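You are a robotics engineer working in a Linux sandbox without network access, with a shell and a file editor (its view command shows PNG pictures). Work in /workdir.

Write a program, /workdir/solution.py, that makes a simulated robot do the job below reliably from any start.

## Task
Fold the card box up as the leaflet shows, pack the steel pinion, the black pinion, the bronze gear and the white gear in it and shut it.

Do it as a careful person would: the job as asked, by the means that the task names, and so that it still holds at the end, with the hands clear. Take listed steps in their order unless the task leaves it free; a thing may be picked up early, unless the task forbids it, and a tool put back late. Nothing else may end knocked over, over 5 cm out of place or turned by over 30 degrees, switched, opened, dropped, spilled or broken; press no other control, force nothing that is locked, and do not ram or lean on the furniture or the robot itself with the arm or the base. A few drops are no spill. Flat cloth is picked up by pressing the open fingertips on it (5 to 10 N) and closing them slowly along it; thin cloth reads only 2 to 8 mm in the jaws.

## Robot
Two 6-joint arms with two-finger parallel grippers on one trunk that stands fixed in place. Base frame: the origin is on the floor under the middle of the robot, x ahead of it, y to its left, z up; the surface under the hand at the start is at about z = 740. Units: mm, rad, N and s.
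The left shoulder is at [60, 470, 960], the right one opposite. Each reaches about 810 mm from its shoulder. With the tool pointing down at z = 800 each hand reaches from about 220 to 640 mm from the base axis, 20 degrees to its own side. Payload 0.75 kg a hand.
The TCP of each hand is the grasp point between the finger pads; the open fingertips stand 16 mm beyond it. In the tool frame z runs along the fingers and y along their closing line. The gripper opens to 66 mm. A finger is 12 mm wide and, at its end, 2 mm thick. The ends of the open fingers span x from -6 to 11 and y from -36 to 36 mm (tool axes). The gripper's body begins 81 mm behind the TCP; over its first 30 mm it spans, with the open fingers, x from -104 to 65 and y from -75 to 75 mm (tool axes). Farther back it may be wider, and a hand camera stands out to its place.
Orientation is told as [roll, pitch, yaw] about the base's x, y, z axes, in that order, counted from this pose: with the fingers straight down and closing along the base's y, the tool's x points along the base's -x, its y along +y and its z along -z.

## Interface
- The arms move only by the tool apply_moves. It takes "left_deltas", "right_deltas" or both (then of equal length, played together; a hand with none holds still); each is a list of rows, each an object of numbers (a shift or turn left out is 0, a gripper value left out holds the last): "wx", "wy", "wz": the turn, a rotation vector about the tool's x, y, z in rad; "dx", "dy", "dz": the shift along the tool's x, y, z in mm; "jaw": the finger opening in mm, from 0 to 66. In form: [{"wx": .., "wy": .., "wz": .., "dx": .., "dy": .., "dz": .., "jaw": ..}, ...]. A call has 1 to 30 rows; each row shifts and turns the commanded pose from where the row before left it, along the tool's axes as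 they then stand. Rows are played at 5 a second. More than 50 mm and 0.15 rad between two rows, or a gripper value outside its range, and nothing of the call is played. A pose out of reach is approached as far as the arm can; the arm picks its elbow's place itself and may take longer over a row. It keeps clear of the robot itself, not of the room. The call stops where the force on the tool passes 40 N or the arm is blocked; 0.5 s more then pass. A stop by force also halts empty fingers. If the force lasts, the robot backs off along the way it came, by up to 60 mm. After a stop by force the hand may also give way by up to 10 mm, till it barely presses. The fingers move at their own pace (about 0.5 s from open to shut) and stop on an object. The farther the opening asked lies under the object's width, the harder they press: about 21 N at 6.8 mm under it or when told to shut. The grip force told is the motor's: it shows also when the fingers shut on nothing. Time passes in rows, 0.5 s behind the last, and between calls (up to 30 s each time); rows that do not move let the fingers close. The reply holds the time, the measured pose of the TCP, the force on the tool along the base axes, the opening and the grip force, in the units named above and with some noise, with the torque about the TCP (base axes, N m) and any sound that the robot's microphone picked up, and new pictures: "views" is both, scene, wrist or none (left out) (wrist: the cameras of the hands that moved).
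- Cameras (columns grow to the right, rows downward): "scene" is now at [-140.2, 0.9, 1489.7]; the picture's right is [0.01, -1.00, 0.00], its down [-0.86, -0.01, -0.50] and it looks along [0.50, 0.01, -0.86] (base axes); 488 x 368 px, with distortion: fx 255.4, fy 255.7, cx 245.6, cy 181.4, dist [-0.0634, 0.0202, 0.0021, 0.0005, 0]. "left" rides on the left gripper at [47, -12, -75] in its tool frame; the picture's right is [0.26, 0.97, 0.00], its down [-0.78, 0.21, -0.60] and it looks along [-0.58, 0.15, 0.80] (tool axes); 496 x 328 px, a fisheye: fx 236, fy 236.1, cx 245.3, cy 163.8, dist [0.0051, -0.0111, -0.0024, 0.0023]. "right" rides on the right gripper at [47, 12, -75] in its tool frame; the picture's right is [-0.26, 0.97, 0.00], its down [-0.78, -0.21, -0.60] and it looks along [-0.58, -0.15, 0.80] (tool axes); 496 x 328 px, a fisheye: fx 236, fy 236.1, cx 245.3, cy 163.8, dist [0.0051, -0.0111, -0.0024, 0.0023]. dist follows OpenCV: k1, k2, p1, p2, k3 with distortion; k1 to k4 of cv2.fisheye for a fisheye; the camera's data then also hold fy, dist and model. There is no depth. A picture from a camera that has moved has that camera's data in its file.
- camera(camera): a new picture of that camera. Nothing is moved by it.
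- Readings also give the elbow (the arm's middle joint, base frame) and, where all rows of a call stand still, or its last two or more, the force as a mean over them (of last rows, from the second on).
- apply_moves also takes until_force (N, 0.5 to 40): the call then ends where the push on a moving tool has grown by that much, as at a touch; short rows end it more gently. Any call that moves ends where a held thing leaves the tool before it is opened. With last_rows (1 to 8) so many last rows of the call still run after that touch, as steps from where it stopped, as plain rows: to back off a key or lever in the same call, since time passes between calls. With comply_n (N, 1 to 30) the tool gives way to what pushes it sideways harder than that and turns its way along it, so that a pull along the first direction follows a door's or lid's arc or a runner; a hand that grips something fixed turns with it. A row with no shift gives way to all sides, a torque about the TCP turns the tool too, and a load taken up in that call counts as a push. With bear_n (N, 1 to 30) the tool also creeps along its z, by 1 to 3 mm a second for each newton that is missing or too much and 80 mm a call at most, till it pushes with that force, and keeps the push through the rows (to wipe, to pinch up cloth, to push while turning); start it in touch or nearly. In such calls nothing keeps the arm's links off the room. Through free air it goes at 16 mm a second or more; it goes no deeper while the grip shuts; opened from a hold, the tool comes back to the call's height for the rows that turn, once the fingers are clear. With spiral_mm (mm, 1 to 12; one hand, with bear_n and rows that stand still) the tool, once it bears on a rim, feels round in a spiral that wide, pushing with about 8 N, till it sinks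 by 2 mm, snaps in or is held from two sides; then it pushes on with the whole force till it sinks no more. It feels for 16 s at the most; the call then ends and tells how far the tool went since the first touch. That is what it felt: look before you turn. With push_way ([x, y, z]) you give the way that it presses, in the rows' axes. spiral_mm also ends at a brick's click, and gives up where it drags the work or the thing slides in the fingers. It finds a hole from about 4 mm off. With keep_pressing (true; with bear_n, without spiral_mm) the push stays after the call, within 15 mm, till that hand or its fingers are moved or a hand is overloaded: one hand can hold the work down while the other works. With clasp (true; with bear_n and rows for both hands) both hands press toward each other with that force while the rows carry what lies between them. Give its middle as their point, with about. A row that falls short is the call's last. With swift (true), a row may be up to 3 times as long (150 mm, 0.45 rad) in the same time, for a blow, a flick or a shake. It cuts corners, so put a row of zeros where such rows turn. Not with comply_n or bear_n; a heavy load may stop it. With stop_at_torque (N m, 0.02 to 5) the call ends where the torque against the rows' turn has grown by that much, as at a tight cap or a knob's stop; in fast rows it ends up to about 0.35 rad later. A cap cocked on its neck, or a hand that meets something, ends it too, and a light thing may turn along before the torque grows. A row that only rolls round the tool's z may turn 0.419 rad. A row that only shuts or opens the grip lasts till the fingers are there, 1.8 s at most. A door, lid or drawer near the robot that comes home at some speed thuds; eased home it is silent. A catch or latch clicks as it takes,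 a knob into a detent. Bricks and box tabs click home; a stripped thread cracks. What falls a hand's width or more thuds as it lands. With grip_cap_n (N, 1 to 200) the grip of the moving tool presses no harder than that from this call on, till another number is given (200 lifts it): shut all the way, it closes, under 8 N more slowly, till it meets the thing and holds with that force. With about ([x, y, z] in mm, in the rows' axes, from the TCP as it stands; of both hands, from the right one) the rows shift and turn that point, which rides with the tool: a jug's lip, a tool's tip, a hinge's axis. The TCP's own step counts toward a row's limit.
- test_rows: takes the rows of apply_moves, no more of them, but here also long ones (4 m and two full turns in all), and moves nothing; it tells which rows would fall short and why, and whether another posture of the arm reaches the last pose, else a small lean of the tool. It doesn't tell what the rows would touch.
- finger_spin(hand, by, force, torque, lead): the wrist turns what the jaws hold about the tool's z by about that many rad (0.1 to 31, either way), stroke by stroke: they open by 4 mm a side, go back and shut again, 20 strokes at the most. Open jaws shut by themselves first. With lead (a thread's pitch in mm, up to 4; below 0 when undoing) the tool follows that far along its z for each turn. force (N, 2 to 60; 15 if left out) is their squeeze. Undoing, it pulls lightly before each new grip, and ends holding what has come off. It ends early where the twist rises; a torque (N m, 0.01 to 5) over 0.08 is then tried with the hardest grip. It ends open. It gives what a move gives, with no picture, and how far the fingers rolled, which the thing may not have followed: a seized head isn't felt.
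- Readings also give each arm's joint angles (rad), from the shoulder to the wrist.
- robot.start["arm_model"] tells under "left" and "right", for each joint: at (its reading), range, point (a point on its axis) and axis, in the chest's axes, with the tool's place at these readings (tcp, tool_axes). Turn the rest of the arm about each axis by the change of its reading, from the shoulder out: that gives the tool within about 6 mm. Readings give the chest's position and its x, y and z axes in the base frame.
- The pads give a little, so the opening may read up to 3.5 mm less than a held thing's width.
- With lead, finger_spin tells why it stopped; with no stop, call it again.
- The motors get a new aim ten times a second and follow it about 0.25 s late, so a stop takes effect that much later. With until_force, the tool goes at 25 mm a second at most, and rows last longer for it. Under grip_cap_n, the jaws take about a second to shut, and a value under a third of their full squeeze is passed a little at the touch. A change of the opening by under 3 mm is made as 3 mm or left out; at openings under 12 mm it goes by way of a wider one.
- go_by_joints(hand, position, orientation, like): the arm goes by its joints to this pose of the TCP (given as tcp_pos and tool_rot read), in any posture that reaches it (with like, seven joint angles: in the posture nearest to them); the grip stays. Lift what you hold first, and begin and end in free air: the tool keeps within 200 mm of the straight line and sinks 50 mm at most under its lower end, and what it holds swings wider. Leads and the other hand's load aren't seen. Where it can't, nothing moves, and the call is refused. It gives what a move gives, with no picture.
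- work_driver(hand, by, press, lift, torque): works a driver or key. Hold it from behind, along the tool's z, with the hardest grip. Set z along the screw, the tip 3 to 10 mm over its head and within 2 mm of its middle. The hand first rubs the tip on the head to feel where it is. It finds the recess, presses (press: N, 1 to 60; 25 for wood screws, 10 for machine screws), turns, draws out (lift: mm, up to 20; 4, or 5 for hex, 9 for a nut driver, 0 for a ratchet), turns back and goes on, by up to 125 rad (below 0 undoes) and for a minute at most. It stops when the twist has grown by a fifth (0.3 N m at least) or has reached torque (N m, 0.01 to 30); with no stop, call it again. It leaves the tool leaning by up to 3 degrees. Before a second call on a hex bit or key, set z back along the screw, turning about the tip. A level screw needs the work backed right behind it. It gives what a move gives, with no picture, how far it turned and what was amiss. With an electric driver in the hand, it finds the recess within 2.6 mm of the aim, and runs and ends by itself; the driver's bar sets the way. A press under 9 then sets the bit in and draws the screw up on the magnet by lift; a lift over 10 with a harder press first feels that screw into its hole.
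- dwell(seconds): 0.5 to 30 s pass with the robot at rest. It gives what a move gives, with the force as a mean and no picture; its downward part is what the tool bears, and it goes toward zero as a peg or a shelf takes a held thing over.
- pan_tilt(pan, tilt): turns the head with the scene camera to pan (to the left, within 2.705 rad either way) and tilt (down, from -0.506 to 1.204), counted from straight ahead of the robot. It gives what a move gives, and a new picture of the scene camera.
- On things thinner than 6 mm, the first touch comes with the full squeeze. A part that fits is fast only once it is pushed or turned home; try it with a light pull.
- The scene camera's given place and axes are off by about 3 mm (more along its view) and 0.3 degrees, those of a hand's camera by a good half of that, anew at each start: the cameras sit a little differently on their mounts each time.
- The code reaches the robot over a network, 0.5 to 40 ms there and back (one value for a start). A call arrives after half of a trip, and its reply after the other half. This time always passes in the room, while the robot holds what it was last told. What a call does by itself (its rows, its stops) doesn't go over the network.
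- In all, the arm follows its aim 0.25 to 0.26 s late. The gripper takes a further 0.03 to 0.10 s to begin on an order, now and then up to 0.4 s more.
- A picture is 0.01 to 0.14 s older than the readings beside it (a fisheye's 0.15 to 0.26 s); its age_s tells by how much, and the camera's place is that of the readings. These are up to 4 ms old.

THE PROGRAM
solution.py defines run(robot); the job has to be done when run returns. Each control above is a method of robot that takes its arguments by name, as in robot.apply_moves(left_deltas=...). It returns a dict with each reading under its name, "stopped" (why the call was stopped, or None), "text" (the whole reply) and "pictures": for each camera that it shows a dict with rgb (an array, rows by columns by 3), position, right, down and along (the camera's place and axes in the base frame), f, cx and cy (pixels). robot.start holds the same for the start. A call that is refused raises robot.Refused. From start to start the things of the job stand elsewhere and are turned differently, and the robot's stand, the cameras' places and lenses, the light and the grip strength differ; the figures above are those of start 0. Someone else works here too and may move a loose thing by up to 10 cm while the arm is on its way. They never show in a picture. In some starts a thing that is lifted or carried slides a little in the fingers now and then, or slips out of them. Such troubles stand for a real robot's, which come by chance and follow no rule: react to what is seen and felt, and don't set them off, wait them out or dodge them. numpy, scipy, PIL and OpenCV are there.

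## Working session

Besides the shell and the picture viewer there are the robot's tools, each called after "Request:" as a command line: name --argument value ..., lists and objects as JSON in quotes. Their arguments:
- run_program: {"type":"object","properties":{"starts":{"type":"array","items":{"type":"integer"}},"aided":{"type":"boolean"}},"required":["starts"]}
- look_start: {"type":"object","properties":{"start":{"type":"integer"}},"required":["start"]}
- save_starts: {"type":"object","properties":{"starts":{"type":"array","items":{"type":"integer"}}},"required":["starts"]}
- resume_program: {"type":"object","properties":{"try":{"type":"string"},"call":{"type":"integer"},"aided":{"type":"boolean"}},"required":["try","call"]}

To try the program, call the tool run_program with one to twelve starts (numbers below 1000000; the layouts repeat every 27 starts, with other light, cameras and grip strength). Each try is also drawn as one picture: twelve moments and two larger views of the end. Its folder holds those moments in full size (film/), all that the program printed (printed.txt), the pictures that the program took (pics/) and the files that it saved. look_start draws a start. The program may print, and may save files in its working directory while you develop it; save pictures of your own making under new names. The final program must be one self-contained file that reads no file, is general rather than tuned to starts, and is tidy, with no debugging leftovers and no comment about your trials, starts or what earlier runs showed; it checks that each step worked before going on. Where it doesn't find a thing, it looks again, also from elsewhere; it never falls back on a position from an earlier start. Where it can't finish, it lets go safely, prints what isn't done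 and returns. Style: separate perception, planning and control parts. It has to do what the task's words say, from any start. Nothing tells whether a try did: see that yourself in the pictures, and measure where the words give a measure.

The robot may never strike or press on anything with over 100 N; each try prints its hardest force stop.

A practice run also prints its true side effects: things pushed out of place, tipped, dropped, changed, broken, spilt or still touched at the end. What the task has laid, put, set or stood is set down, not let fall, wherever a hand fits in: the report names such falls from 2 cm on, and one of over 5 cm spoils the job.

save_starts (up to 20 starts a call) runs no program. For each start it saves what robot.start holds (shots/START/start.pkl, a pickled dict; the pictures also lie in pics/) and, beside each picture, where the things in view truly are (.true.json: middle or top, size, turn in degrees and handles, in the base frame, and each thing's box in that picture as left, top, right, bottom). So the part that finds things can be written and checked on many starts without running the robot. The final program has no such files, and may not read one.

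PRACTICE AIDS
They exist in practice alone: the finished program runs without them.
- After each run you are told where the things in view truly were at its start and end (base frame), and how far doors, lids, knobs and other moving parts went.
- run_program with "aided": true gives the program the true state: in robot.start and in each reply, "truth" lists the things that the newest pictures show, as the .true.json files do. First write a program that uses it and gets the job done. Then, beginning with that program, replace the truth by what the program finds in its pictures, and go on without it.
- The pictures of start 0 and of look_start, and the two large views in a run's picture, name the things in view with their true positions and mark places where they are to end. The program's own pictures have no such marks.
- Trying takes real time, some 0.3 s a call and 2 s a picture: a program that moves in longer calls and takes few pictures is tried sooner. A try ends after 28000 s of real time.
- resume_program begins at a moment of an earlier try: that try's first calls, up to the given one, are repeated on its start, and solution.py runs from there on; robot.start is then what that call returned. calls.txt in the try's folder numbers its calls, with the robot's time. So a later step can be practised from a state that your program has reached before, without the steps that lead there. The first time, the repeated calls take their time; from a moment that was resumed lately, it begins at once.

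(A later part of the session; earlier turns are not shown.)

Request:
run_program --starts '[1058,1059,1062,1063,1064,1065,1066,1067,1068,1069,1070,1071]' --aided false

```text
start 1058: the program ran to its end; ended at 1157 s after 602 calls; force stops 0; side effects: none; picture: runs/096_start1058/film.png
truly, at the start (base frame, mm): card box middle [311.0, -100.0, 741.0], turned -23.0 degrees; steel pinion middle [532.0, 129.0, 749.0], turned 155.0 degrees; card box inside top [312.0, -99.0, 743.0], turned -23.0 degrees; black pinion middle [576.0, -1.0, 749.0], turned -48.0 degrees; bronze gear middle [578.0, -95.0, 749.0], turned 164.0 degrees; white gear middle [574.0, -184.0, 749.0], turned -124.0 degrees; card box lid middle [394.0, 94.0, 741.0], turned to 0.0 degrees (shut 90.0, open 0.0); card box left lid wing middle [306.0, 135.0, 741.0], turned to 0.0 degrees (shut 90.0, open 0.0); card box back wall middle [354.0, -1.0, 741.0], turned to -0.0 degrees (shut 90.0, open 0.0); card box left back ear middle [254.0, 41.0, 741.0], turned to 0.0 degrees (shut 90.0, open 0.0); card box lid flap middle [433.0, 184.0, 741.0], turned to 0.0 degrees (shut 90.0, open 0.0); card box right lid wing middle [485.0, 59.0, 741.0], turned to 0.0 degrees (shut 90.0, open 0.0); card box right back ear middle [453.0, -44.0, 741.0], turned to 0.0 degrees (shut 90.0, open 0.0); card box left side middle [212.0, -58.0, 741.0], turned to -0.0 degrees (shut 90.0, open 0.0); card box front wall middle [269.0, -200.0, 741.0], turned to -0.0 degrees (shut 90.0, open 0.0); card box wall top middle [257.0, -227.0, 741.0], turned to -0.0 degrees (shut 90.0, open 0.0)
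truly, at the end (base frame, mm): steel pinion middle [299.0, 52.0, 752.0], turned 156.0 degrees
truly, parts that move: card box lid turns from 90 (shut) to 0 (open) degrees: 0 at the start, -2.3 to 93 on the way, 93 at the end; card box left lid wing turns from 90 (shut) to 0 (open) degrees: 0 at the start, 0 to 151.9 on the way, 89.4 at the end; card box back wall turns from 90 (shut) to 0 (open) degrees: -0 at the start, -1.5 to 90.5 on the way, 87.6 at the end; card box left back ear turns from 90 (shut) to 0 (open) degrees: 0 at the start, -62.5 to 146.5 on the way, 86.3 at the end; card box lid flap turns from 90 (shut) to 0 (open) degrees: 0 at the start, -37.2 to 112.1 on the way, 86.8 at the end; card box right lid wing turns from 90 (shut) to 0 (open) degrees: 0 at the start, 0 to 150.8 on the way, 88.8 at the end; card box right back ear turns from 90 (shut) to 0 (open) degrees: 0 at the start, -58.1 to 145.4 on the way, 89.5 at the end; card box left side turns from 90 (shut) to 0 (open) degrees: -0 at the start, -0 to 156.2 on the way, 90.1 at the end
setting the gears aside: no gear is in the fingers
The box is folded, packed and shut.

start 1059: the program ran to its end; ended at 1153 s after 603 calls; force stops 0; side effects: none; picture: runs/096_start1059/film.png
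truly, at the start (base frame, mm): card box middle [307.0, -44.0, 741.0], turned 30.0 degrees; steel pinion middle [496.0, 213.0, 749.0], turned -101.0 degrees; card box inside top [306.0, -42.0, 743.0], turned 30.0 degrees; black pinion middle [531.0, 133.0, 749.0], turned 158.0 degrees; bronze gear middle [532.0, 0.0, 749.0], turned -80.0 degrees; white gear middle [533.0, -75.0, 749.0], turned 6.0 degrees; card box right lid wing middle [285.0, 191.0, 741.0], turned to 0.0 degrees (shut 90.0, open 0.0); card box right back ear middle [348.0, 103.0, 741.0], turned to 0.0 degrees (shut 90.0, open 0.0); card box lid middle [202.0, 140.0, 741.0], turned to -0.0 degrees (shut 90.0, open 0.0); card box right side middle [401.0, 10.0, 741.0], turned to -0.0 degrees (shut 90.0, open 0.0); card box back wall middle [254.0, 50.0, 741.0], turned to -0.0 degrees (shut 90.0, open 0.0); card box left side middle [213.0, -97.0, 741.0], turned to -0.0 degrees (shut 90.0, open 0.0); card box lid flap middle [154.0, 225.0, 741.0], turned to 0.0 degrees (shut 90.0, open 0.0); card box front wall middle [361.0, -138.0, 741.0], turned to -0.0 degrees (shut 90.0, open 0.0); card box left front ear middle [267.0, -191.0, 741.0], turned to -0.0 degrees (shut 90.0, open 0.0); card box wall top middle [376.0, -164.0, 741.0], turned to -0.0 degrees (shut 90.0, open 0.0)
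truly, at the end (base frame, mm): steel pinion middle [295.0, 51.0, 752.0], turned -103.0 degrees
truly, parts that move: card box right lid wing turns from 90 (shut) to 0 (open) degrees: 0 at the start, 0 to 152.3 on the way, 89.1 at the end; card box right back ear turns from 90 (shut) to 0 (open) degrees: 0 at the start, -60.1 to 146.2 on the way, 89.5 at the end; card box lid turns from 90 (shut) to 0 (open) degrees: -0 at the start, -1.6 to 93.6 on the way, 93.6 at the end; card box right side turns from 90 (shut) to 0 (open) degrees: -0 at the start, -0 to 155.5 on the way, 90 at the end; card box back wall turns from 90 (shut) to 0 (open) degrees: -0 at the start, -1.4 to 90.5 on the way, 87.7 at the end; card box left side turns from 90 (shut) to 0 (open) degrees: -0 at the start, -0 to 157.9 on the way, 90.2 at the end; card box lid flap turns from 90 (shut) to 0 (open) degrees: 0 at the start, -34.3 to 112.7 on the way, 86.2 at the end; card box front wall turns from 90 (shut) to 0 (open) degrees: -0 at the start, -0.1 to 90.6 on the way, 89.5 at the end
The box is folded, packed and shut.

start 1062: the program ran to its end; ended at 1168 s after 612 calls; force stops 0; side effects: none; picture: runs/096_start1062/film.png
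truly, at the start (base frame, mm): card box middle [289.0, -8.0, 741.0], turned -29.0 degrees; steel pinion middle [546.0, 78.0, 749.0], turned 76.0 degrees; card box inside top [289.0, -7.0, 743.0], turned -29.0 degrees; black pinion middle [517.0, 230.0, 749.0], turned 18.0 degrees; bronze gear middle [504.0, -19.0, 749.0], turned 160.0 degrees; white gear middle [500.0, -100.0, 749.0], turned 42.0 degrees; card box right front ear middle [331.0, -155.0, 741.0], turned to 0.0 degrees (shut 90.0, open 0.0); card box back wall middle [341.0, 86.0, 741.0], turned to 0.0 degrees (shut 90.0, open 0.0); card box lid middle [391.0, 176.0, 741.0], turned to -0.0 degrees (shut 90.0, open 0.0); card box left back ear middle [246.0, 138.0, 741.0], turned to 0.0 degrees (shut 90.0, open 0.0); card box right side middle [383.0, -61.0, 741.0], turned to 0.0 degrees (shut 90.0, open 0.0); card box left lid wing middle [307.0, 227.0, 741.0], turned to 0.0 degrees (shut 90.0, open 0.0); card box front wall middle [236.0, -103.0, 742.0], turned to 0.0 degrees (shut 90.0, open 0.0); card box wall top middle [222.0, -129.0, 742.0], turned to 0.0 degrees (shut 90.0, open 0.0); card box inner wall middle [207.0, -155.0, 742.0], turned to 0.0 degrees (shut 90.0, open 0.0); card box right lid wing middle [478.0, 132.0, 741.0], turned to 0.0 degrees (shut 90.0, open 0.0)
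truly, at the end (base frame, mm): black pinion middle [302.0, 52.0, 752.0], turned 16.0 degrees
truly, parts that move: card box right front ear turns from 90 (shut) to 0 (open) degrees: 0 at the start, -42.1 to 146.5 on the way, 89.6 at the end; card box back wall turns from 90 (shut) to 0 (open) degrees: 0 at the start, -1.2 to 90.8 on the way, 87.7 at the end; card box lid turns from 90 (shut) to 0 (open) degrees: -0 at the start, -1.7 to 93.3 on the way, 93.3 at the end; card box left back ear turns from 90 (shut) to 0 (open) degrees: 0 at the start, -52.9 to 147.2 on the way, 86.5 at the end; card box right side turns from 90 (shut) to 0 (open) degrees: 0 at the start, 0 to 150.3 on the way, 89.8 at the end; card box left lid wing turns from 90 (shut) to 0 (open) degrees: 0 at the start, -0.2 to 151.7 on the way, 89.7 at the end; card box front wall turns from 90 (shut) to 0 (open) degrees: 0 at the start, -0.1 to 90.6 on the way, 89.5 at the end; card box wall top turns from 90 (shut) to 0 (open) degrees: 0 at the start, -0.2 to 97.1 on the way, 90.8 at the end
The box is folded, packed and shut.

start 1063: the program ran to its end; ended at 1192 s after 622 calls; force stops 0; side effects: none; picture: runs/096_start1063/film.png
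truly, at the start (base frame, mm): card box middle [328.0, 145.0, 741.0], turned -11.0 degrees; steel pinion middle [531.0, 211.0, 749.0], turned -154.0 degrees; card box inside top [328.0, 146.0, 743.0], turned -11.0 degrees; black pinion middle [523.0, 341.0, 749.0], turned 129.0 degrees; bronze gear middle [571.0, 60.0, 749.0], turned -51.0 degrees; white gear middle [567.0, -117.0, 749.0], turned 142.0 degrees; card box right back ear middle [454.0, 230.0, 741.0], turned to 0.0 degrees (shut 90.0, open 0.0); card box right lid wing middle [464.0, 337.0, 741.0], turned to 0.0 degrees (shut 90.0, open 0.0); card box back wall middle [348.0, 251.0, 741.0], turned to -0.0 degrees (shut 90.0, open 0.0); card box lid middle [367.0, 352.0, 741.0], turned to 0.0 degrees (shut 90.0, open 0.0); card box right side middle [434.0, 125.0, 741.0], turned to -0.0 degrees (shut 90.0, open 0.0); card box lid flap middle [386.0, 449.0, 741.0], turned to 0.0 degrees (shut 90.0, open 0.0); card box left lid wing middle [272.0, 374.0, 741.0], turned to 0.0 degrees (shut 90.0, open 0.0); card box left back ear middle [242.0, 270.0, 741.0], turned to 0.0 degrees (shut 90.0, open 0.0); card box left side middle [222.0, 165.0, 741.0], turned to -0.0 degrees (shut 90.0, open 0.0); card box right front ear middle [414.0, 19.0, 741.0], turned to -0.0 degrees (shut 90.0, open 0.0)
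truly, at the end (base frame, mm): steel pinion middle [297.0, -9.0, 752.0], turned -154.0 degrees
truly, parts that move: card box right back ear turns from 90 (shut) to 0 (open) degrees: 0 at the start, -38.4 to 145.1 on the way, 89.5 at the end; card box right lid wing turns from 90 (shut) to 0 (open) degrees: 0 at the start, 0 to 151.2 on the way, 89.2 at the end; card box back wall turns from 90 (shut) to 0 (open) degrees: -0 at the start, -1 to 90.6 on the way, 87.7 at the end; card box lid turns from 90 (shut) to 0 (open) degrees: 0 at the start, -3.6 to 93.7 on the way, 93.7 at the end; card box right side turns from 90 (shut) to 0 (open) degrees: -0 at the start, -0 to 149 on the way, 90 at the end; card box lid flap turns from 90 (shut) to 0 (open) degrees: 0 at the start, -37.8 to 117.5 on the way, 86 at the end; card box left lid wing turns from 90 (shut) to 0 (open) degrees: 0 at the start, 0 to 150.2 on the way, 89.5 at the end; card box left back ear turns from 90 (shut) to 0 (open) degrees: 0 at the start, -56.9 to 147.3 on the way, 86.8 at the end
The box is folded, packed and shut.

start 1064: the program ran to its end; ended at 1197 s after 620 calls; force stops 0; side effects: none; picture: runs/096_start1064/film.png
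truly, at the start (base frame, mm): card box middle [342.0, -103.0, 741.0], turned 9.0 degrees; steel pinion middle [508.0, 215.0, 749.0], turned -77.0 degrees; card box inside top [342.0, -101.0, 743.0], turned 9.0 degrees; black pinion middle [473.0, 148.0, 749.0], turned -107.0 degrees; bronze gear middle [500.0, -1.0, 749.0], turned -25.0 degrees; white gear middle [521.0, -77.0, 749.0], turned 4.0 degrees; card box lid middle [308.0, 105.0, 741.0], turned to 0.0 degrees (shut 90.0, open 0.0); card box right lid wing middle [403.0, 125.0, 741.0], turned to 0.0 degrees (shut 90.0, open 0.0); card box lid flap middle [291.0, 202.0, 741.0], turned to 0.0 degrees (shut 90.0, open 0.0); card box left lid wing middle [211.0, 93.0, 741.0], turned to 0.0 degrees (shut 90.0, open 0.0); card box back wall middle [324.0, 4.0, 741.0], turned to -0.0 degrees (shut 90.0, open 0.0); card box front wall middle [360.0, -210.0, 741.0], turned to -0.0 degrees (shut 90.0, open 0.0); card box left side middle [235.0, -121.0, 741.0], turned to -0.0 degrees (shut 90.0, open 0.0); card box right back ear middle [431.0, 21.0, 741.0], turned to 0.0 degrees (shut 90.0, open 0.0); card box wall top middle [365.0, -239.0, 741.0], turned to -0.0 degrees (shut 90.0, open 0.0); card box left front ear middle [253.0, -227.0, 741.0], turned to -0.0 degrees (shut 90.0, open 0.0)
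truly, at the end (base frame, mm): black pinion middle [302.0, -5.0, 752.0], turned -107.0 degrees
truly, parts that move: card box lid turns from 90 (shut) to 0 (open) degrees: 0 at the start, -5.7 to 92.9 on the way, 92.9 at the end; card box right lid wing turns from 90 (shut) to 0 (open) degrees: 0 at the start, 0 to 152.5 on the way, 89.5 at the end; card box lid flap turns from 90 (shut) to 0 (open) degrees: 0 at the start, -37 to 119.6 on the way, 86.9 at the end; card box left lid wing turns from 90 (shut) to 0 (open) degrees: 0 at the start, 0 to 151.9 on the way, 90.4 at the end; card box back wall turns from 90 (shut) to 0 (open) degrees: -0 at the start, -1.4 to 90.7 on the way, 87.6 at the end; card box front wall turns from 90 (shut) to 0 (open) degrees: -0 at the start, -0.1 to 90.5 on the way, 89.5 at the end; card box left side turns from 90 (shut) to 0 (open) degrees: -0 at the start, -0 to 156.9 on the way, 89.9 at the end; card box right back ear turns from 90 (shut) to 0 (open) degrees: 0 at the start, -57.5 to 147.5 on the way, 89.5 at the end
packing the gears: no gear is in the fingers
The box is folded, packed and shut.

start 1065: the program ran to its end; ended at 1182 s after 616 calls; force stops 0; side effects: none; picture: runs/096_start1065/film.png
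truly, at the start (base frame, mm): card box middle [315.0, 109.0, 741.0], turned 16.0 degrees; steel pinion middle [520.0, 81.0, 749.0], turned 63.0 degrees; card box inside top [315.0, 111.0, 743.0], turned 16.0 degrees; black pinion middle [536.0, 279.0, 749.0], turned 7.0 degrees; bronze gear middle [506.0, -2.0, 749.0], turned 14.0 degrees; white gear middle [462.0, -153.0, 749.0], turned 142.0 degrees; card box inner wall middle [362.0, -52.0, 741.0], turned to -0.0 degrees (shut 90.0, open 0.0); card box wall top middle [354.0, -23.0, 741.0], turned to -0.0 degrees (shut 90.0, open 0.0); card box front wall middle [345.0, 5.0, 741.0], turned to -0.0 degrees (shut 90.0, open 0.0); card box left front ear middle [241.0, -24.0, 741.0], turned to -0.0 degrees (shut 90.0, open 0.0); card box right back ear middle [389.0, 243.0, 741.0], turned to 0.0 degrees (shut 90.0, open 0.0); card box right lid wing middle [349.0, 342.0, 741.0], turned to 0.0 degrees (shut 90.0, open 0.0); card box back wall middle [285.0, 213.0, 741.0], turned to -0.0 degrees (shut 90.0, open 0.0); card box right front ear middle [449.0, 36.0, 741.0], turned to -0.0 degrees (shut 90.0, open 0.0); card box lid middle [256.0, 312.0, 741.0], turned to 0.0 degrees (shut 90.0, open 0.0); card box right side middle [419.0, 139.0, 741.0], turned to -0.0 degrees (shut 90.0, open 0.0)
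truly, at the end (base frame, mm): steel pinion middle [299.0, 45.0, 752.0], turned 64.0 degrees
truly, parts that move: card box inner wall turns from 90 (shut) to 0 (open) degrees: -0 at the start, -0 to 97.6 on the way, 88.4 at the end; card box wall top turns from 90 (shut) to 0 (open) degrees: -0 at the start, -0.4 to 98.1 on the way, 90.9 at the end; card box front wall turns from 90 (shut) to 0 (open) degrees: -0 at the start, -0.1 to 90.5 on the way, 89.5 at the end; card box left front ear turns from 90 (shut) to 0 (open) degrees: -0 at the start, -66.4 to 147.3 on the way, 89.6 at the end; card box right back ear turns from 90 (shut) to 0 (open) degrees: 0 at the start, -55.9 to 146.6 on the way, 89.5 at the end; card box right lid wing turns from 90 (shut) to 0 (open) degrees: 0 at the start, 0 to 150.8 on the way, 89 at the end; card box back wall turns from 90 (shut) to 0 (open) degrees: -0 at the start, -0.4 to 90.9 on the way, 87.7 at the end; card box right front ear turns from 90 (shut) to 0 (open) degrees: -0 at the start, -55.9 to 146.8 on the way, 89.6 at the end
The box is folded, packed and shut.

start 1066: the program ran to its end; ended at 1174 s after 605 calls; force stops 0; side effects: none; picture: runs/096_start1066/film.png
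truly, at the start (base frame, mm): card box middle [368.0, -177.0, 741.0], turned 14.0 degrees; steel pinion middle [568.0, 171.0, 749.0], turned -148.0 degrees; card box inside top [368.0, -175.0, 743.0], turned 14.0 degrees; black pinion middle [603.0, 52.0, 749.0], turned -98.0 degrees; bronze gear middle [583.0, -49.0, 749.0], turned -64.0 degrees; white gear middle [568.0, -162.0, 749.0], turned -59.0 degrees; card box front wall middle [394.0, -282.0, 741.0], turned to -0.0 degrees (shut 90.0, open 0.0); card box wall top middle [401.0, -311.0, 741.0], turned to -0.0 degrees (shut 90.0, open 0.0); card box inner wall middle [408.0, -340.0, 741.0], turned to -0.0 degrees (shut 90.0, open 0.0); card box right front ear middle [498.0, -256.0, 741.0], turned to -0.0 degrees (shut 90.0, open 0.0); card box right side middle [473.0, -151.0, 741.0], turned to -0.0 degrees (shut 90.0, open 0.0); card box left front ear middle [288.0, -307.0, 741.0], turned to -0.0 degrees (shut 90.0, open 0.0); card box lid flap middle [295.0, 124.0, 741.0], turned to 0.0 degrees (shut 90.0, open 0.0); card box lid middle [318.0, 29.0, 741.0], turned to 0.0 degrees (shut 90.0, open 0.0); card box left side middle [263.0, -202.0, 741.0], turned to -0.0 degrees (shut 90.0, open 0.0); card box right lid wing middle [412.0, 55.0, 741.0], turned to 0.0 degrees (shut 90.0, open 0.0)
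truly, at the end (base frame, mm): steel pinion middle [294.0, 50.0, 752.0], turned -154.0 degrees
truly, parts that move: card box front wall turns from 90 (shut) to 0 (open) degrees: -0 at the start, -0.1 to 90.6 on the way, 89.5 at the end; card box wall top turns from 90 (shut) to 0 (open) degrees: -0 at the start, -0.3 to 98.3 on the way, 90.2 at the end; card box inner wall turns from 90 (shut) to 0 (open) degrees: -0 at the start, -0 to 98.7 on the way, 89.1 at the end; card box right front ear turns from 90 (shut) to 0 (open) degrees: -0 at the start, -46.4 to 144.9 on the way, 89.6 at the end; card box right side turns from 90 (shut) to 0 (open) degrees: -0 at the start, -0 to 151.5 on the way, 90.1 at the end; card box left front ear turns from 90 (shut) to 0 (open) degrees: -0 at the start, -60.7 to 146.8 on the way, 89.6 at the end; card box lid flap turns from 90 (shut) to 0 (open) degrees: 0 at the start, -36.8 to 110.5 on the way, 87.5 at the end; card box lid turns from 90 (shut) to 0 (open) degrees: 0 at the start, -9.6 to 92.2 on the way, 92.2 at the end
setting the gears aside: no gear is in the fingers
The box is folded, packed and shut.

start 1067: the program ran to its end; ended at 1176 s after 609 calls; force stops 0; side effects: none; picture: runs/096_start1067/film.png
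truly, at the start (base frame, mm): card box middle [350.0, -101.0, 741.0], turned 4.0 degrees; steel pinion middle [574.0, 145.0, 749.0], turned -79.0 degrees; card box inside top [350.0, -99.0, 743.0], turned 4.0 degrees; black pinion middle [527.0, 24.0, 749.0], turned 175.0 degrees; bronze gear middle [590.0, -94.0, 749.0], turned -72.0 degrees; white gear middle [546.0, -251.0, 749.0], turned -39.0 degrees; card box lid middle [337.0, 110.0, 741.0], turned to 0.0 degrees (shut 90.0, open 0.0); card box left lid wing middle [239.0, 107.0, 741.0], turned to 0.0 degrees (shut 90.0, open 0.0); card box lid flap middle [330.0, 208.0, 741.0], turned to 0.0 degrees (shut 90.0, open 0.0); card box right lid wing middle [434.0, 119.0, 741.0], turned to 0.0 degrees (shut 90.0, open 0.0); card box back wall middle [343.0, 7.0, 741.0], turned to -0.0 degrees (shut 90.0, open 0.0); card box front wall middle [357.0, -209.0, 741.0], turned to -0.0 degrees (shut 90.0, open 0.0); card box wall top middle [359.0, -239.0, 741.0], turned to -0.0 degrees (shut 90.0, open 0.0); card box inner wall middle [361.0, -268.0, 741.0], turned to -0.0 degrees (shut 90.0, open 0.0); card box left back ear middle [235.0, -1.0, 741.0], turned to 0.0 degrees (shut 90.0, open 0.0); card box right back ear middle [451.0, 13.0, 741.0], turned to 0.0 degrees (shut 90.0, open 0.0)
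truly, at the end (base frame, mm): steel pinion middle [300.0, 52.0, 752.0], turned -77.0 degrees
truly, parts that move: card box lid turns from 90 (shut) to 0 (open) degrees: 0 at the start, -1.6 to 93.2 on the way, 93.2 at the end; card box left lid wing turns from 90 (shut) to 0 (open) degrees: 0 at the start, 0 to 151.5 on the way, 89.4 at the end; card box lid flap turns from 90 (shut) to 0 (open) degrees: 0 at the start, -36.9 to 113 on the way, 86.6 at the end; card box right lid wing turns from 90 (shut) to 0 (open) degrees: 0 at the start, -0.1 to 152 on the way, 88.9 at the end; card box back wall turns from 90 (shut) to 0 (open) degrees: -0 at the start, -1.2 to 90.5 on the way, 87.7 at the end; card box front wall turns from 90 (shut) to 0 (open) degrees: -0 at the start, -0.1 to 90.5 on the way, 89.5 at the end; card box wall top turns from 90 (shut) to 0 (open) degrees: -0 at the start, -0.2 to 98 on the way, 91.2 at the end; card box inner wall turns from 90 (shut) to 0 (open) degrees: -0 at the start, -0 to 98.8 on the way, 88.1 at the end
The box is folded, packed and shut.

start 1068: the program ran to its end; ended at 1191 s after 624 calls; force stops 0; side effects: none; picture: runs/096_start1068/film.png
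truly, at the start (base frame, mm): card box middle [310.0, -11.0, 741.0], turned 6.0 degrees; steel pinion middle [533.0, 94.0, 749.0], turned -93.0 degrees; card box inside top [310.0, -9.0, 743.0], turned 6.0 degrees; black pinion middle [562.0, 16.0, 749.0], turned 89.0 degrees; bronze gear middle [582.0, -62.0, 749.0], turned -84.0 degrees; white gear middle [530.0, -166.0, 749.0], turned -89.0 degrees; card box wall top middle [325.0, -148.0, 741.0], turned to -0.0 degrees (shut 90.0, open 0.0); card box front wall middle [322.0, -118.0, 741.0], turned to -0.0 degrees (shut 90.0, open 0.0); card box inner wall middle [328.0, -177.0, 741.0], turned to -0.0 degrees (shut 90.0, open 0.0); card box back wall middle [299.0, 97.0, 741.0], turned to -0.0 degrees (shut 90.0, open 0.0); card box right back ear middle [406.0, 108.0, 741.0], turned to 0.0 degrees (shut 90.0, open 0.0); card box lid middle [288.0, 199.0, 741.0], turned to 0.0 degrees (shut 90.0, open 0.0); card box right front ear middle [429.0, -106.0, 741.0], turned to -0.0 degrees (shut 90.0, open 0.0); card box left front ear middle [214.0, -129.0, 741.0], turned to -0.0 degrees (shut 90.0, open 0.0); card box right lid wing middle [384.0, 213.0, 741.0], turned to 0.0 degrees (shut 90.0, open 0.0); card box left back ear middle [192.0, 85.0, 741.0], turned to 0.0 degrees (shut 90.0, open 0.0)
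truly, at the end (base frame, mm): steel pinion middle [299.0, 50.0, 752.0], turned -99.0 degrees
truly, parts that move: card box wall top turns from 90 (shut) to 0 (open) degrees: -0 at the start, -0.1 to 97.9 on the way, 91.7 at the end; card box front wall turns from 90 (shut) to 0 (open) degrees: -0 at the start, -0.1 to 90.6 on the way, 89.5 at the end; card box inner wall turns from 90 (shut) to 0 (open) degrees: -0 at the start, -0 to 98.4 on the way, 87.5 at the end; card box back wall turns from 90 (shut) to 0 (open) degrees: -0 at the start, -1.8 to 90.7 on the way, 87.7 at the end; card box right back ear turns from 90 (shut) to 0 (open) degrees: 0 at the start, -67.2 to 146.8 on the way, 89.5 at the end; card box lid turns from 90 (shut) to 0 (open) degrees: 0 at the start, -2.4 to 93.2 on the way, 93.1 at the end; card box right front ear turns from 90 (shut) to 0 (open) degrees: -0 at the start, -67.3 to 147.5 on the way, 89.6 at the end; card box left front ear turns from 90 (shut) to 0 (open) degrees: -0 at the start, -65.8 to 147.6 on the way, 89.6 at the end
setting the gears aside: no gear is in the fingers
setting the gears aside: stopped in row 5 (right hand): the held thing left the tool; the commanded pose is now the measured one
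The box is folded, packed and shut.

start 1069: the program ran to its end; ended at 1175 s after 622 calls; force stops 0; side effects: none; picture: runs/096_start1069/film.png
truly, at the start (base frame, mm): card box middle [328.0, 12.0, 741.0], turned 15.0 degrees; steel pinion middle [513.0, 221.0, 749.0], turned -106.0 degrees; card box inside top [328.0, 14.0, 743.0], turned 15.0 degrees; black pinion middle [554.0, 144.0, 749.0], turned -82.0 degrees; bronze gear middle [547.0, 25.0, 749.0], turned 134.0 degrees; white gear middle [550.0, -78.0, 749.0], turned -26.0 degrees; card box front wall middle [357.0, -93.0, 741.0], turned to -0.0 degrees (shut 90.0, open 0.0); card box wall top middle [365.0, -121.0, 741.0], turned to -0.0 degrees (shut 90.0, open 0.0); card box inner wall middle [372.0, -150.0, 741.0], turned to -0.0 degrees (shut 90.0, open 0.0); card box left front ear middle [252.0, -120.0, 741.0], turned to -0.0 degrees (shut 90.0, open 0.0); card box right front ear middle [461.0, -63.0, 741.0], turned to -0.0 degrees (shut 90.0, open 0.0); card box right lid wing middle [366.0, 245.0, 741.0], turned to 0.0 degrees (shut 90.0, open 0.0); card box left side middle [224.0, -17.0, 741.0], turned to -0.0 degrees (shut 90.0, open 0.0); card box right side middle [432.0, 40.0, 741.0], turned to -0.0 degrees (shut 90.0, open 0.0); card box right back ear middle [404.0, 144.0, 741.0], turned to 0.0 degrees (shut 90.0, open 0.0); card box back wall middle [300.0, 116.0, 741.0], turned to -0.0 degrees (shut 90.0, open 0.0)
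truly, at the end (base frame, mm): black pinion middle [295.0, -6.0, 752.0], turned -80.0 degrees; card box back wall middle [330.0, 98.0, 768.0], turned to 87.6 degrees (shut 90.0, open 0.0)
truly, parts that move: card box front wall turns from 90 (shut) to 0 (open) degrees: -0 at the start, -0.1 to 90.6 on the way, 89.5 at the end; card box wall top turns from 90 (shut) to 0 (open) degrees: -0 at the start, -0.2 to 97.7 on the way, 89.5 at the end; card box inner wall turns from 90 (shut) to 0 (open) degrees: -0 at the start, -0 to 98.4 on the way, 89.7 at the end; card box left front ear turns from 90 (shut) to 0 (open) degrees: -0 at the start, -65.2 to 147 on the way, 89.6 at the end; card box right front ear turns from 90 (shut) to 0 (open) degrees: -0 at the start, -56.6 to 147.8 on the way, 89.6 at the end; card box right lid wing turns from 90 (shut) to 0 (open) degrees: 0 at the start, 0 to 150.3 on the way, 89.4 at the end; card box left side turns from 90 (shut) to 0 (open) degrees: -0 at the start, -0 to 157 on the way, 90.2 at the end; card box right side turns from 90 (shut) to 0 (open) degrees: -0 at the start, -0 to 154.3 on the way, 89.7 at the end
The box is folded, packed and shut.

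start 1070: the program ran to its end; ended at 1176 s after 611 calls; force stops 0; side effects: none; picture: runs/096_start1070/film.png
truly, at the start (base frame, mm): card box middle [316.0, 78.0, 741.0], turned 33.0 degrees; steel pinion middle [522.0, 225.0, 749.0], turned -134.0 degrees; card box inside top [315.0, 79.0, 743.0], turned 33.0 degrees; black pinion middle [506.0, 82.0, 749.0], turned 122.0 degrees; bronze gear middle [513.0, -49.0, 749.0], turned -73.0 degrees; white gear middle [538.0, -154.0, 749.0], turned -90.0 degrees; card box left front ear middle [286.0, -71.0, 741.0], turned to -0.0 degrees (shut 90.0, open 0.0); card box inner wall middle [409.0, -62.0, 741.0], turned to -0.0 degrees (shut 90.0, open 0.0); card box wall top middle [392.0, -37.0, 741.0], turned to -0.0 degrees (shut 90.0, open 0.0); card box front wall middle [376.0, -12.0, 741.0], turned to -0.0 degrees (shut 90.0, open 0.0); card box right back ear middle [347.0, 227.0, 741.0], turned to 0.0 degrees (shut 90.0, open 0.0); card box right side middle [407.0, 138.0, 741.0], turned to -0.0 degrees (shut 90.0, open 0.0); card box back wall middle [257.0, 168.0, 741.0], turned to -0.0 degrees (shut 90.0, open 0.0); card box left side middle [226.0, 18.0, 741.0], turned to -0.0 degrees (shut 90.0, open 0.0); card box right lid wing middle [279.0, 311.0, 741.0], turned to 0.0 degrees (shut 90.0, open 0.0); card box right front ear middle [466.0, 48.0, 741.0], turned to -0.0 degrees (shut 90.0, open 0.0)
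truly, at the end (base frame, mm): steel pinion middle [301.0, 52.0, 752.0], turned -135.0 degrees
truly, parts that move: card box left front ear turns from 90 (shut) to 0 (open) degrees: -0 at the start, -66 to 147 on the way, 89.6 at the end; card box inner wall turns from 90 (shut) to 0 (open) degrees: -0 at the start, -0 to 98.5 on the way, 88.4 at the end; card box wall top turns from 90 (shut) to 0 (open) degrees: -0 at the start, -0.2 to 97.9 on the way, 90.8 at the end; card box front wall turns from 90 (shut) to 0 (open) degrees: -0 at the start, -0.1 to 90.5 on the way, 89.5 at the end; card box right back ear turns from 90 (shut) to 0 (open) degrees: 0 at the start, -50.4 to 145.3 on the way, 89.5 at the end; card box right side turns from 90 (shut) to 0 (open) degrees: -0 at the start, -0 to 152.2 on the way, 89.7 at the end; card box back wall turns from 90 (shut) to 0 (open) degrees: -0 at the start, -0.9 to 90.8 on the way, 87.7 at the end; card box left side turns from 90 (shut) to 0 (open) degrees: -0 at the start, -0 to 157.1 on the way, 90 at the end
setting the gears aside: no gear is in the fingers
The box is folded, packed and shut.

start 1071: the program ran to its end; ended at 1267 s after 659 calls; force stops 0; side effects: none; picture: runs/096_start1071/film.png
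truly, at the start (base frame, mm): card box middle [269.0, -22.0, 741.0], turned -17.0 degrees; steel pinion middle [494.0, -222.0, 749.0], turned 72.0 degrees; card box inside top [269.0, -20.0, 743.0], turned -17.0 degrees; black pinion middle [507.0, 32.0, 749.0], turned -69.0 degrees; bronze gear middle [487.0, 114.0, 749.0], turned 65.0 degrees; white gear middle [456.0, -102.0, 749.0], turned 82.0 degrees; card box back wall middle [301.0, 82.0, 741.0], turned to -0.0 degrees (shut 90.0, open 0.0); card box right back ear middle [404.0, 49.0, 741.0], turned to 0.0 degrees (shut 90.0, open 0.0); card box lid middle [331.0, 180.0, 741.0], turned to 0.0 degrees (shut 90.0, open 0.0); card box right lid wing middle [425.0, 154.0, 741.0], turned to 0.0 degrees (shut 90.0, open 0.0); card box left back ear middle [197.0, 113.0, 741.0], turned to 0.0 degrees (shut 90.0, open 0.0); card box right side middle [372.0, -54.0, 741.0], turned to -0.0 degrees (shut 90.0, open 0.0); card box left lid wing middle [239.0, 212.0, 741.0], turned to 0.0 degrees (shut 90.0, open 0.0); card box lid flap middle [360.0, 274.0, 741.0], turned to 0.0 degrees (shut 90.0, open 0.0); card box left side middle [165.0, 10.0, 741.0], turned to -0.0 degrees (shut 90.0, open 0.0); card box right front ear middle [340.0, -157.0, 741.0], turned to -0.0 degrees (shut 90.0, open 0.0)
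truly, at the end (base frame, mm): bronze gear middle [299.0, 49.0, 752.0], turned 65.0 degrees
truly, parts that move: card box back wall turns from 90 (shut) to 0 (open) degrees: -0 at the start, -0.8 to 90.5 on the way, 87.6 at the end; card box right back ear turns from 90 (shut) to 0 (open) degrees: 0 at the start, -61.5 to 145.3 on the way, 89.5 at the end; card box lid turns from 90 (shut) to 0 (open) degrees: 0 at the start, -2.1 to 91.9 on the way, 91.9 at the end; card box right lid wing turns from 90 (shut) to 0 (open) degrees: 0 at the start, 0 to 151.9 on the way, 89.3 at the end; card box left back ear turns from 90 (shut) to 0 (open) degrees: 0 at the start, -66.8 to 146.3 on the way, 86.2 at the end; card box right side turns from 90 (shut) to 0 (open) degrees: -0 at the start, -0 to 155.9 on the way, 89.8 at the end; card box left lid wing turns from 90 (shut) to 0 (open) degrees: 0 at the start, 0 to 151.1 on the way, 89.2 at the end; card box lid flap turns from 90 (shut) to 0 (open) degrees: 0 at the start, -36.4 to 111.9 on the way, 87.8 at the end
The box is folded, packed and shut.
```

```bash
cd /workdir; python3 tmp/lf.py '096_*'; python3 tmp/fin.py '096_*'; cat tmp/fin.py | head -30
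```

```text
import cv2,glob,os,numpy as np,sys
ims=[]
for d in sorted(sum((glob.glob('/workdir/runs/'+p) for p in sys.argv[1:]),[])):
    fs=sorted(glob.glob(d+'/pics/*_scene.png'))
    row=[]
    for f in (fs[-3],fs[-1]):
        im=cv2.imread(f)[140:260,150:340]
        row.append(cv2.resize(im,None,fx=1.4,fy=1.4,interpolation=cv2.INTER_CUBIC))
    im=np.ascontiguousarray(np.hstack(row))
    cv2.putText(im,os.path.basename(d),(3,12),0,0.4,(0,255,255),1); ims.append(im)
c=3
while len(ims)%c: ims.append(ims[0]*0)
cv2.imwrite('/workdir/tmp/m2.png',np.vstack([np.hstack(ims[r*c:r*c+c]) for r in range(len(ims)//c)]))
```

View /workdir/tmp/m1.png

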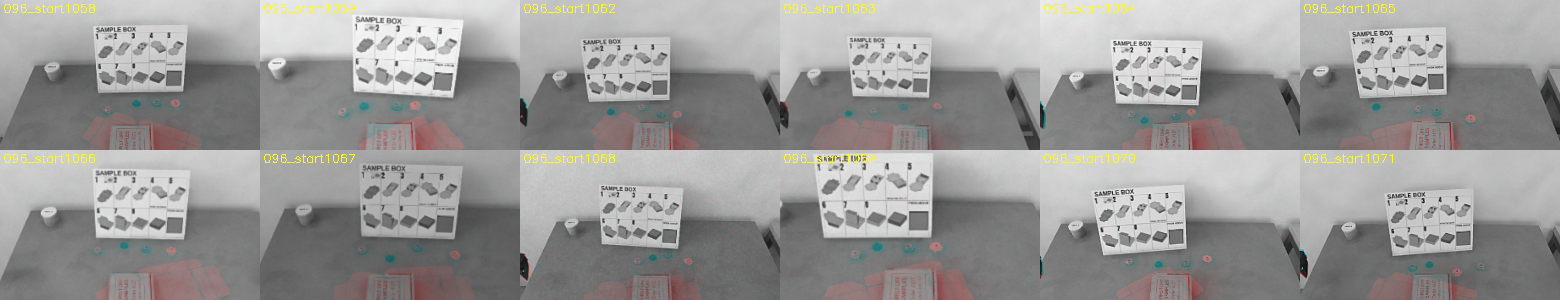

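View /workdir/tmp/m2.png

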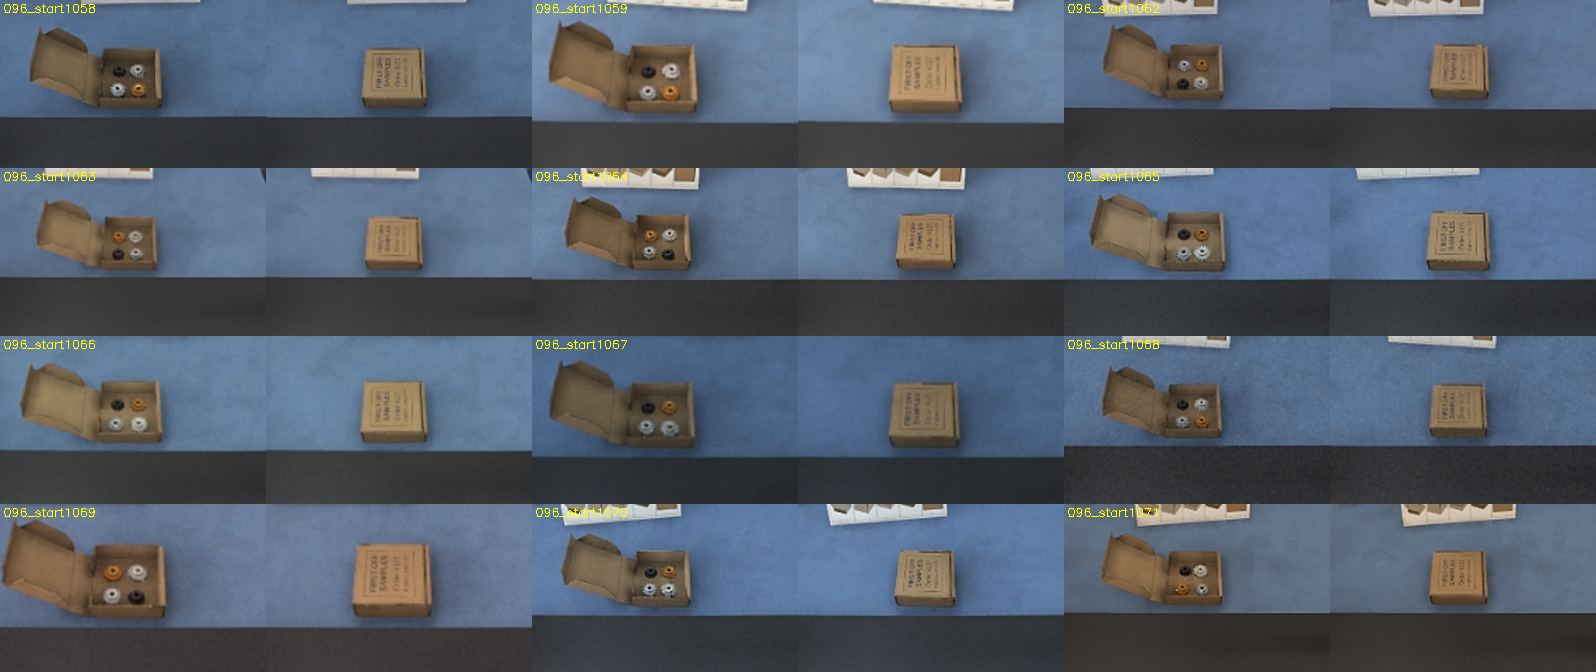

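```bash
cd /workdir && cmp solution.py bak/solution_095.py
```

```text
(no output)
```

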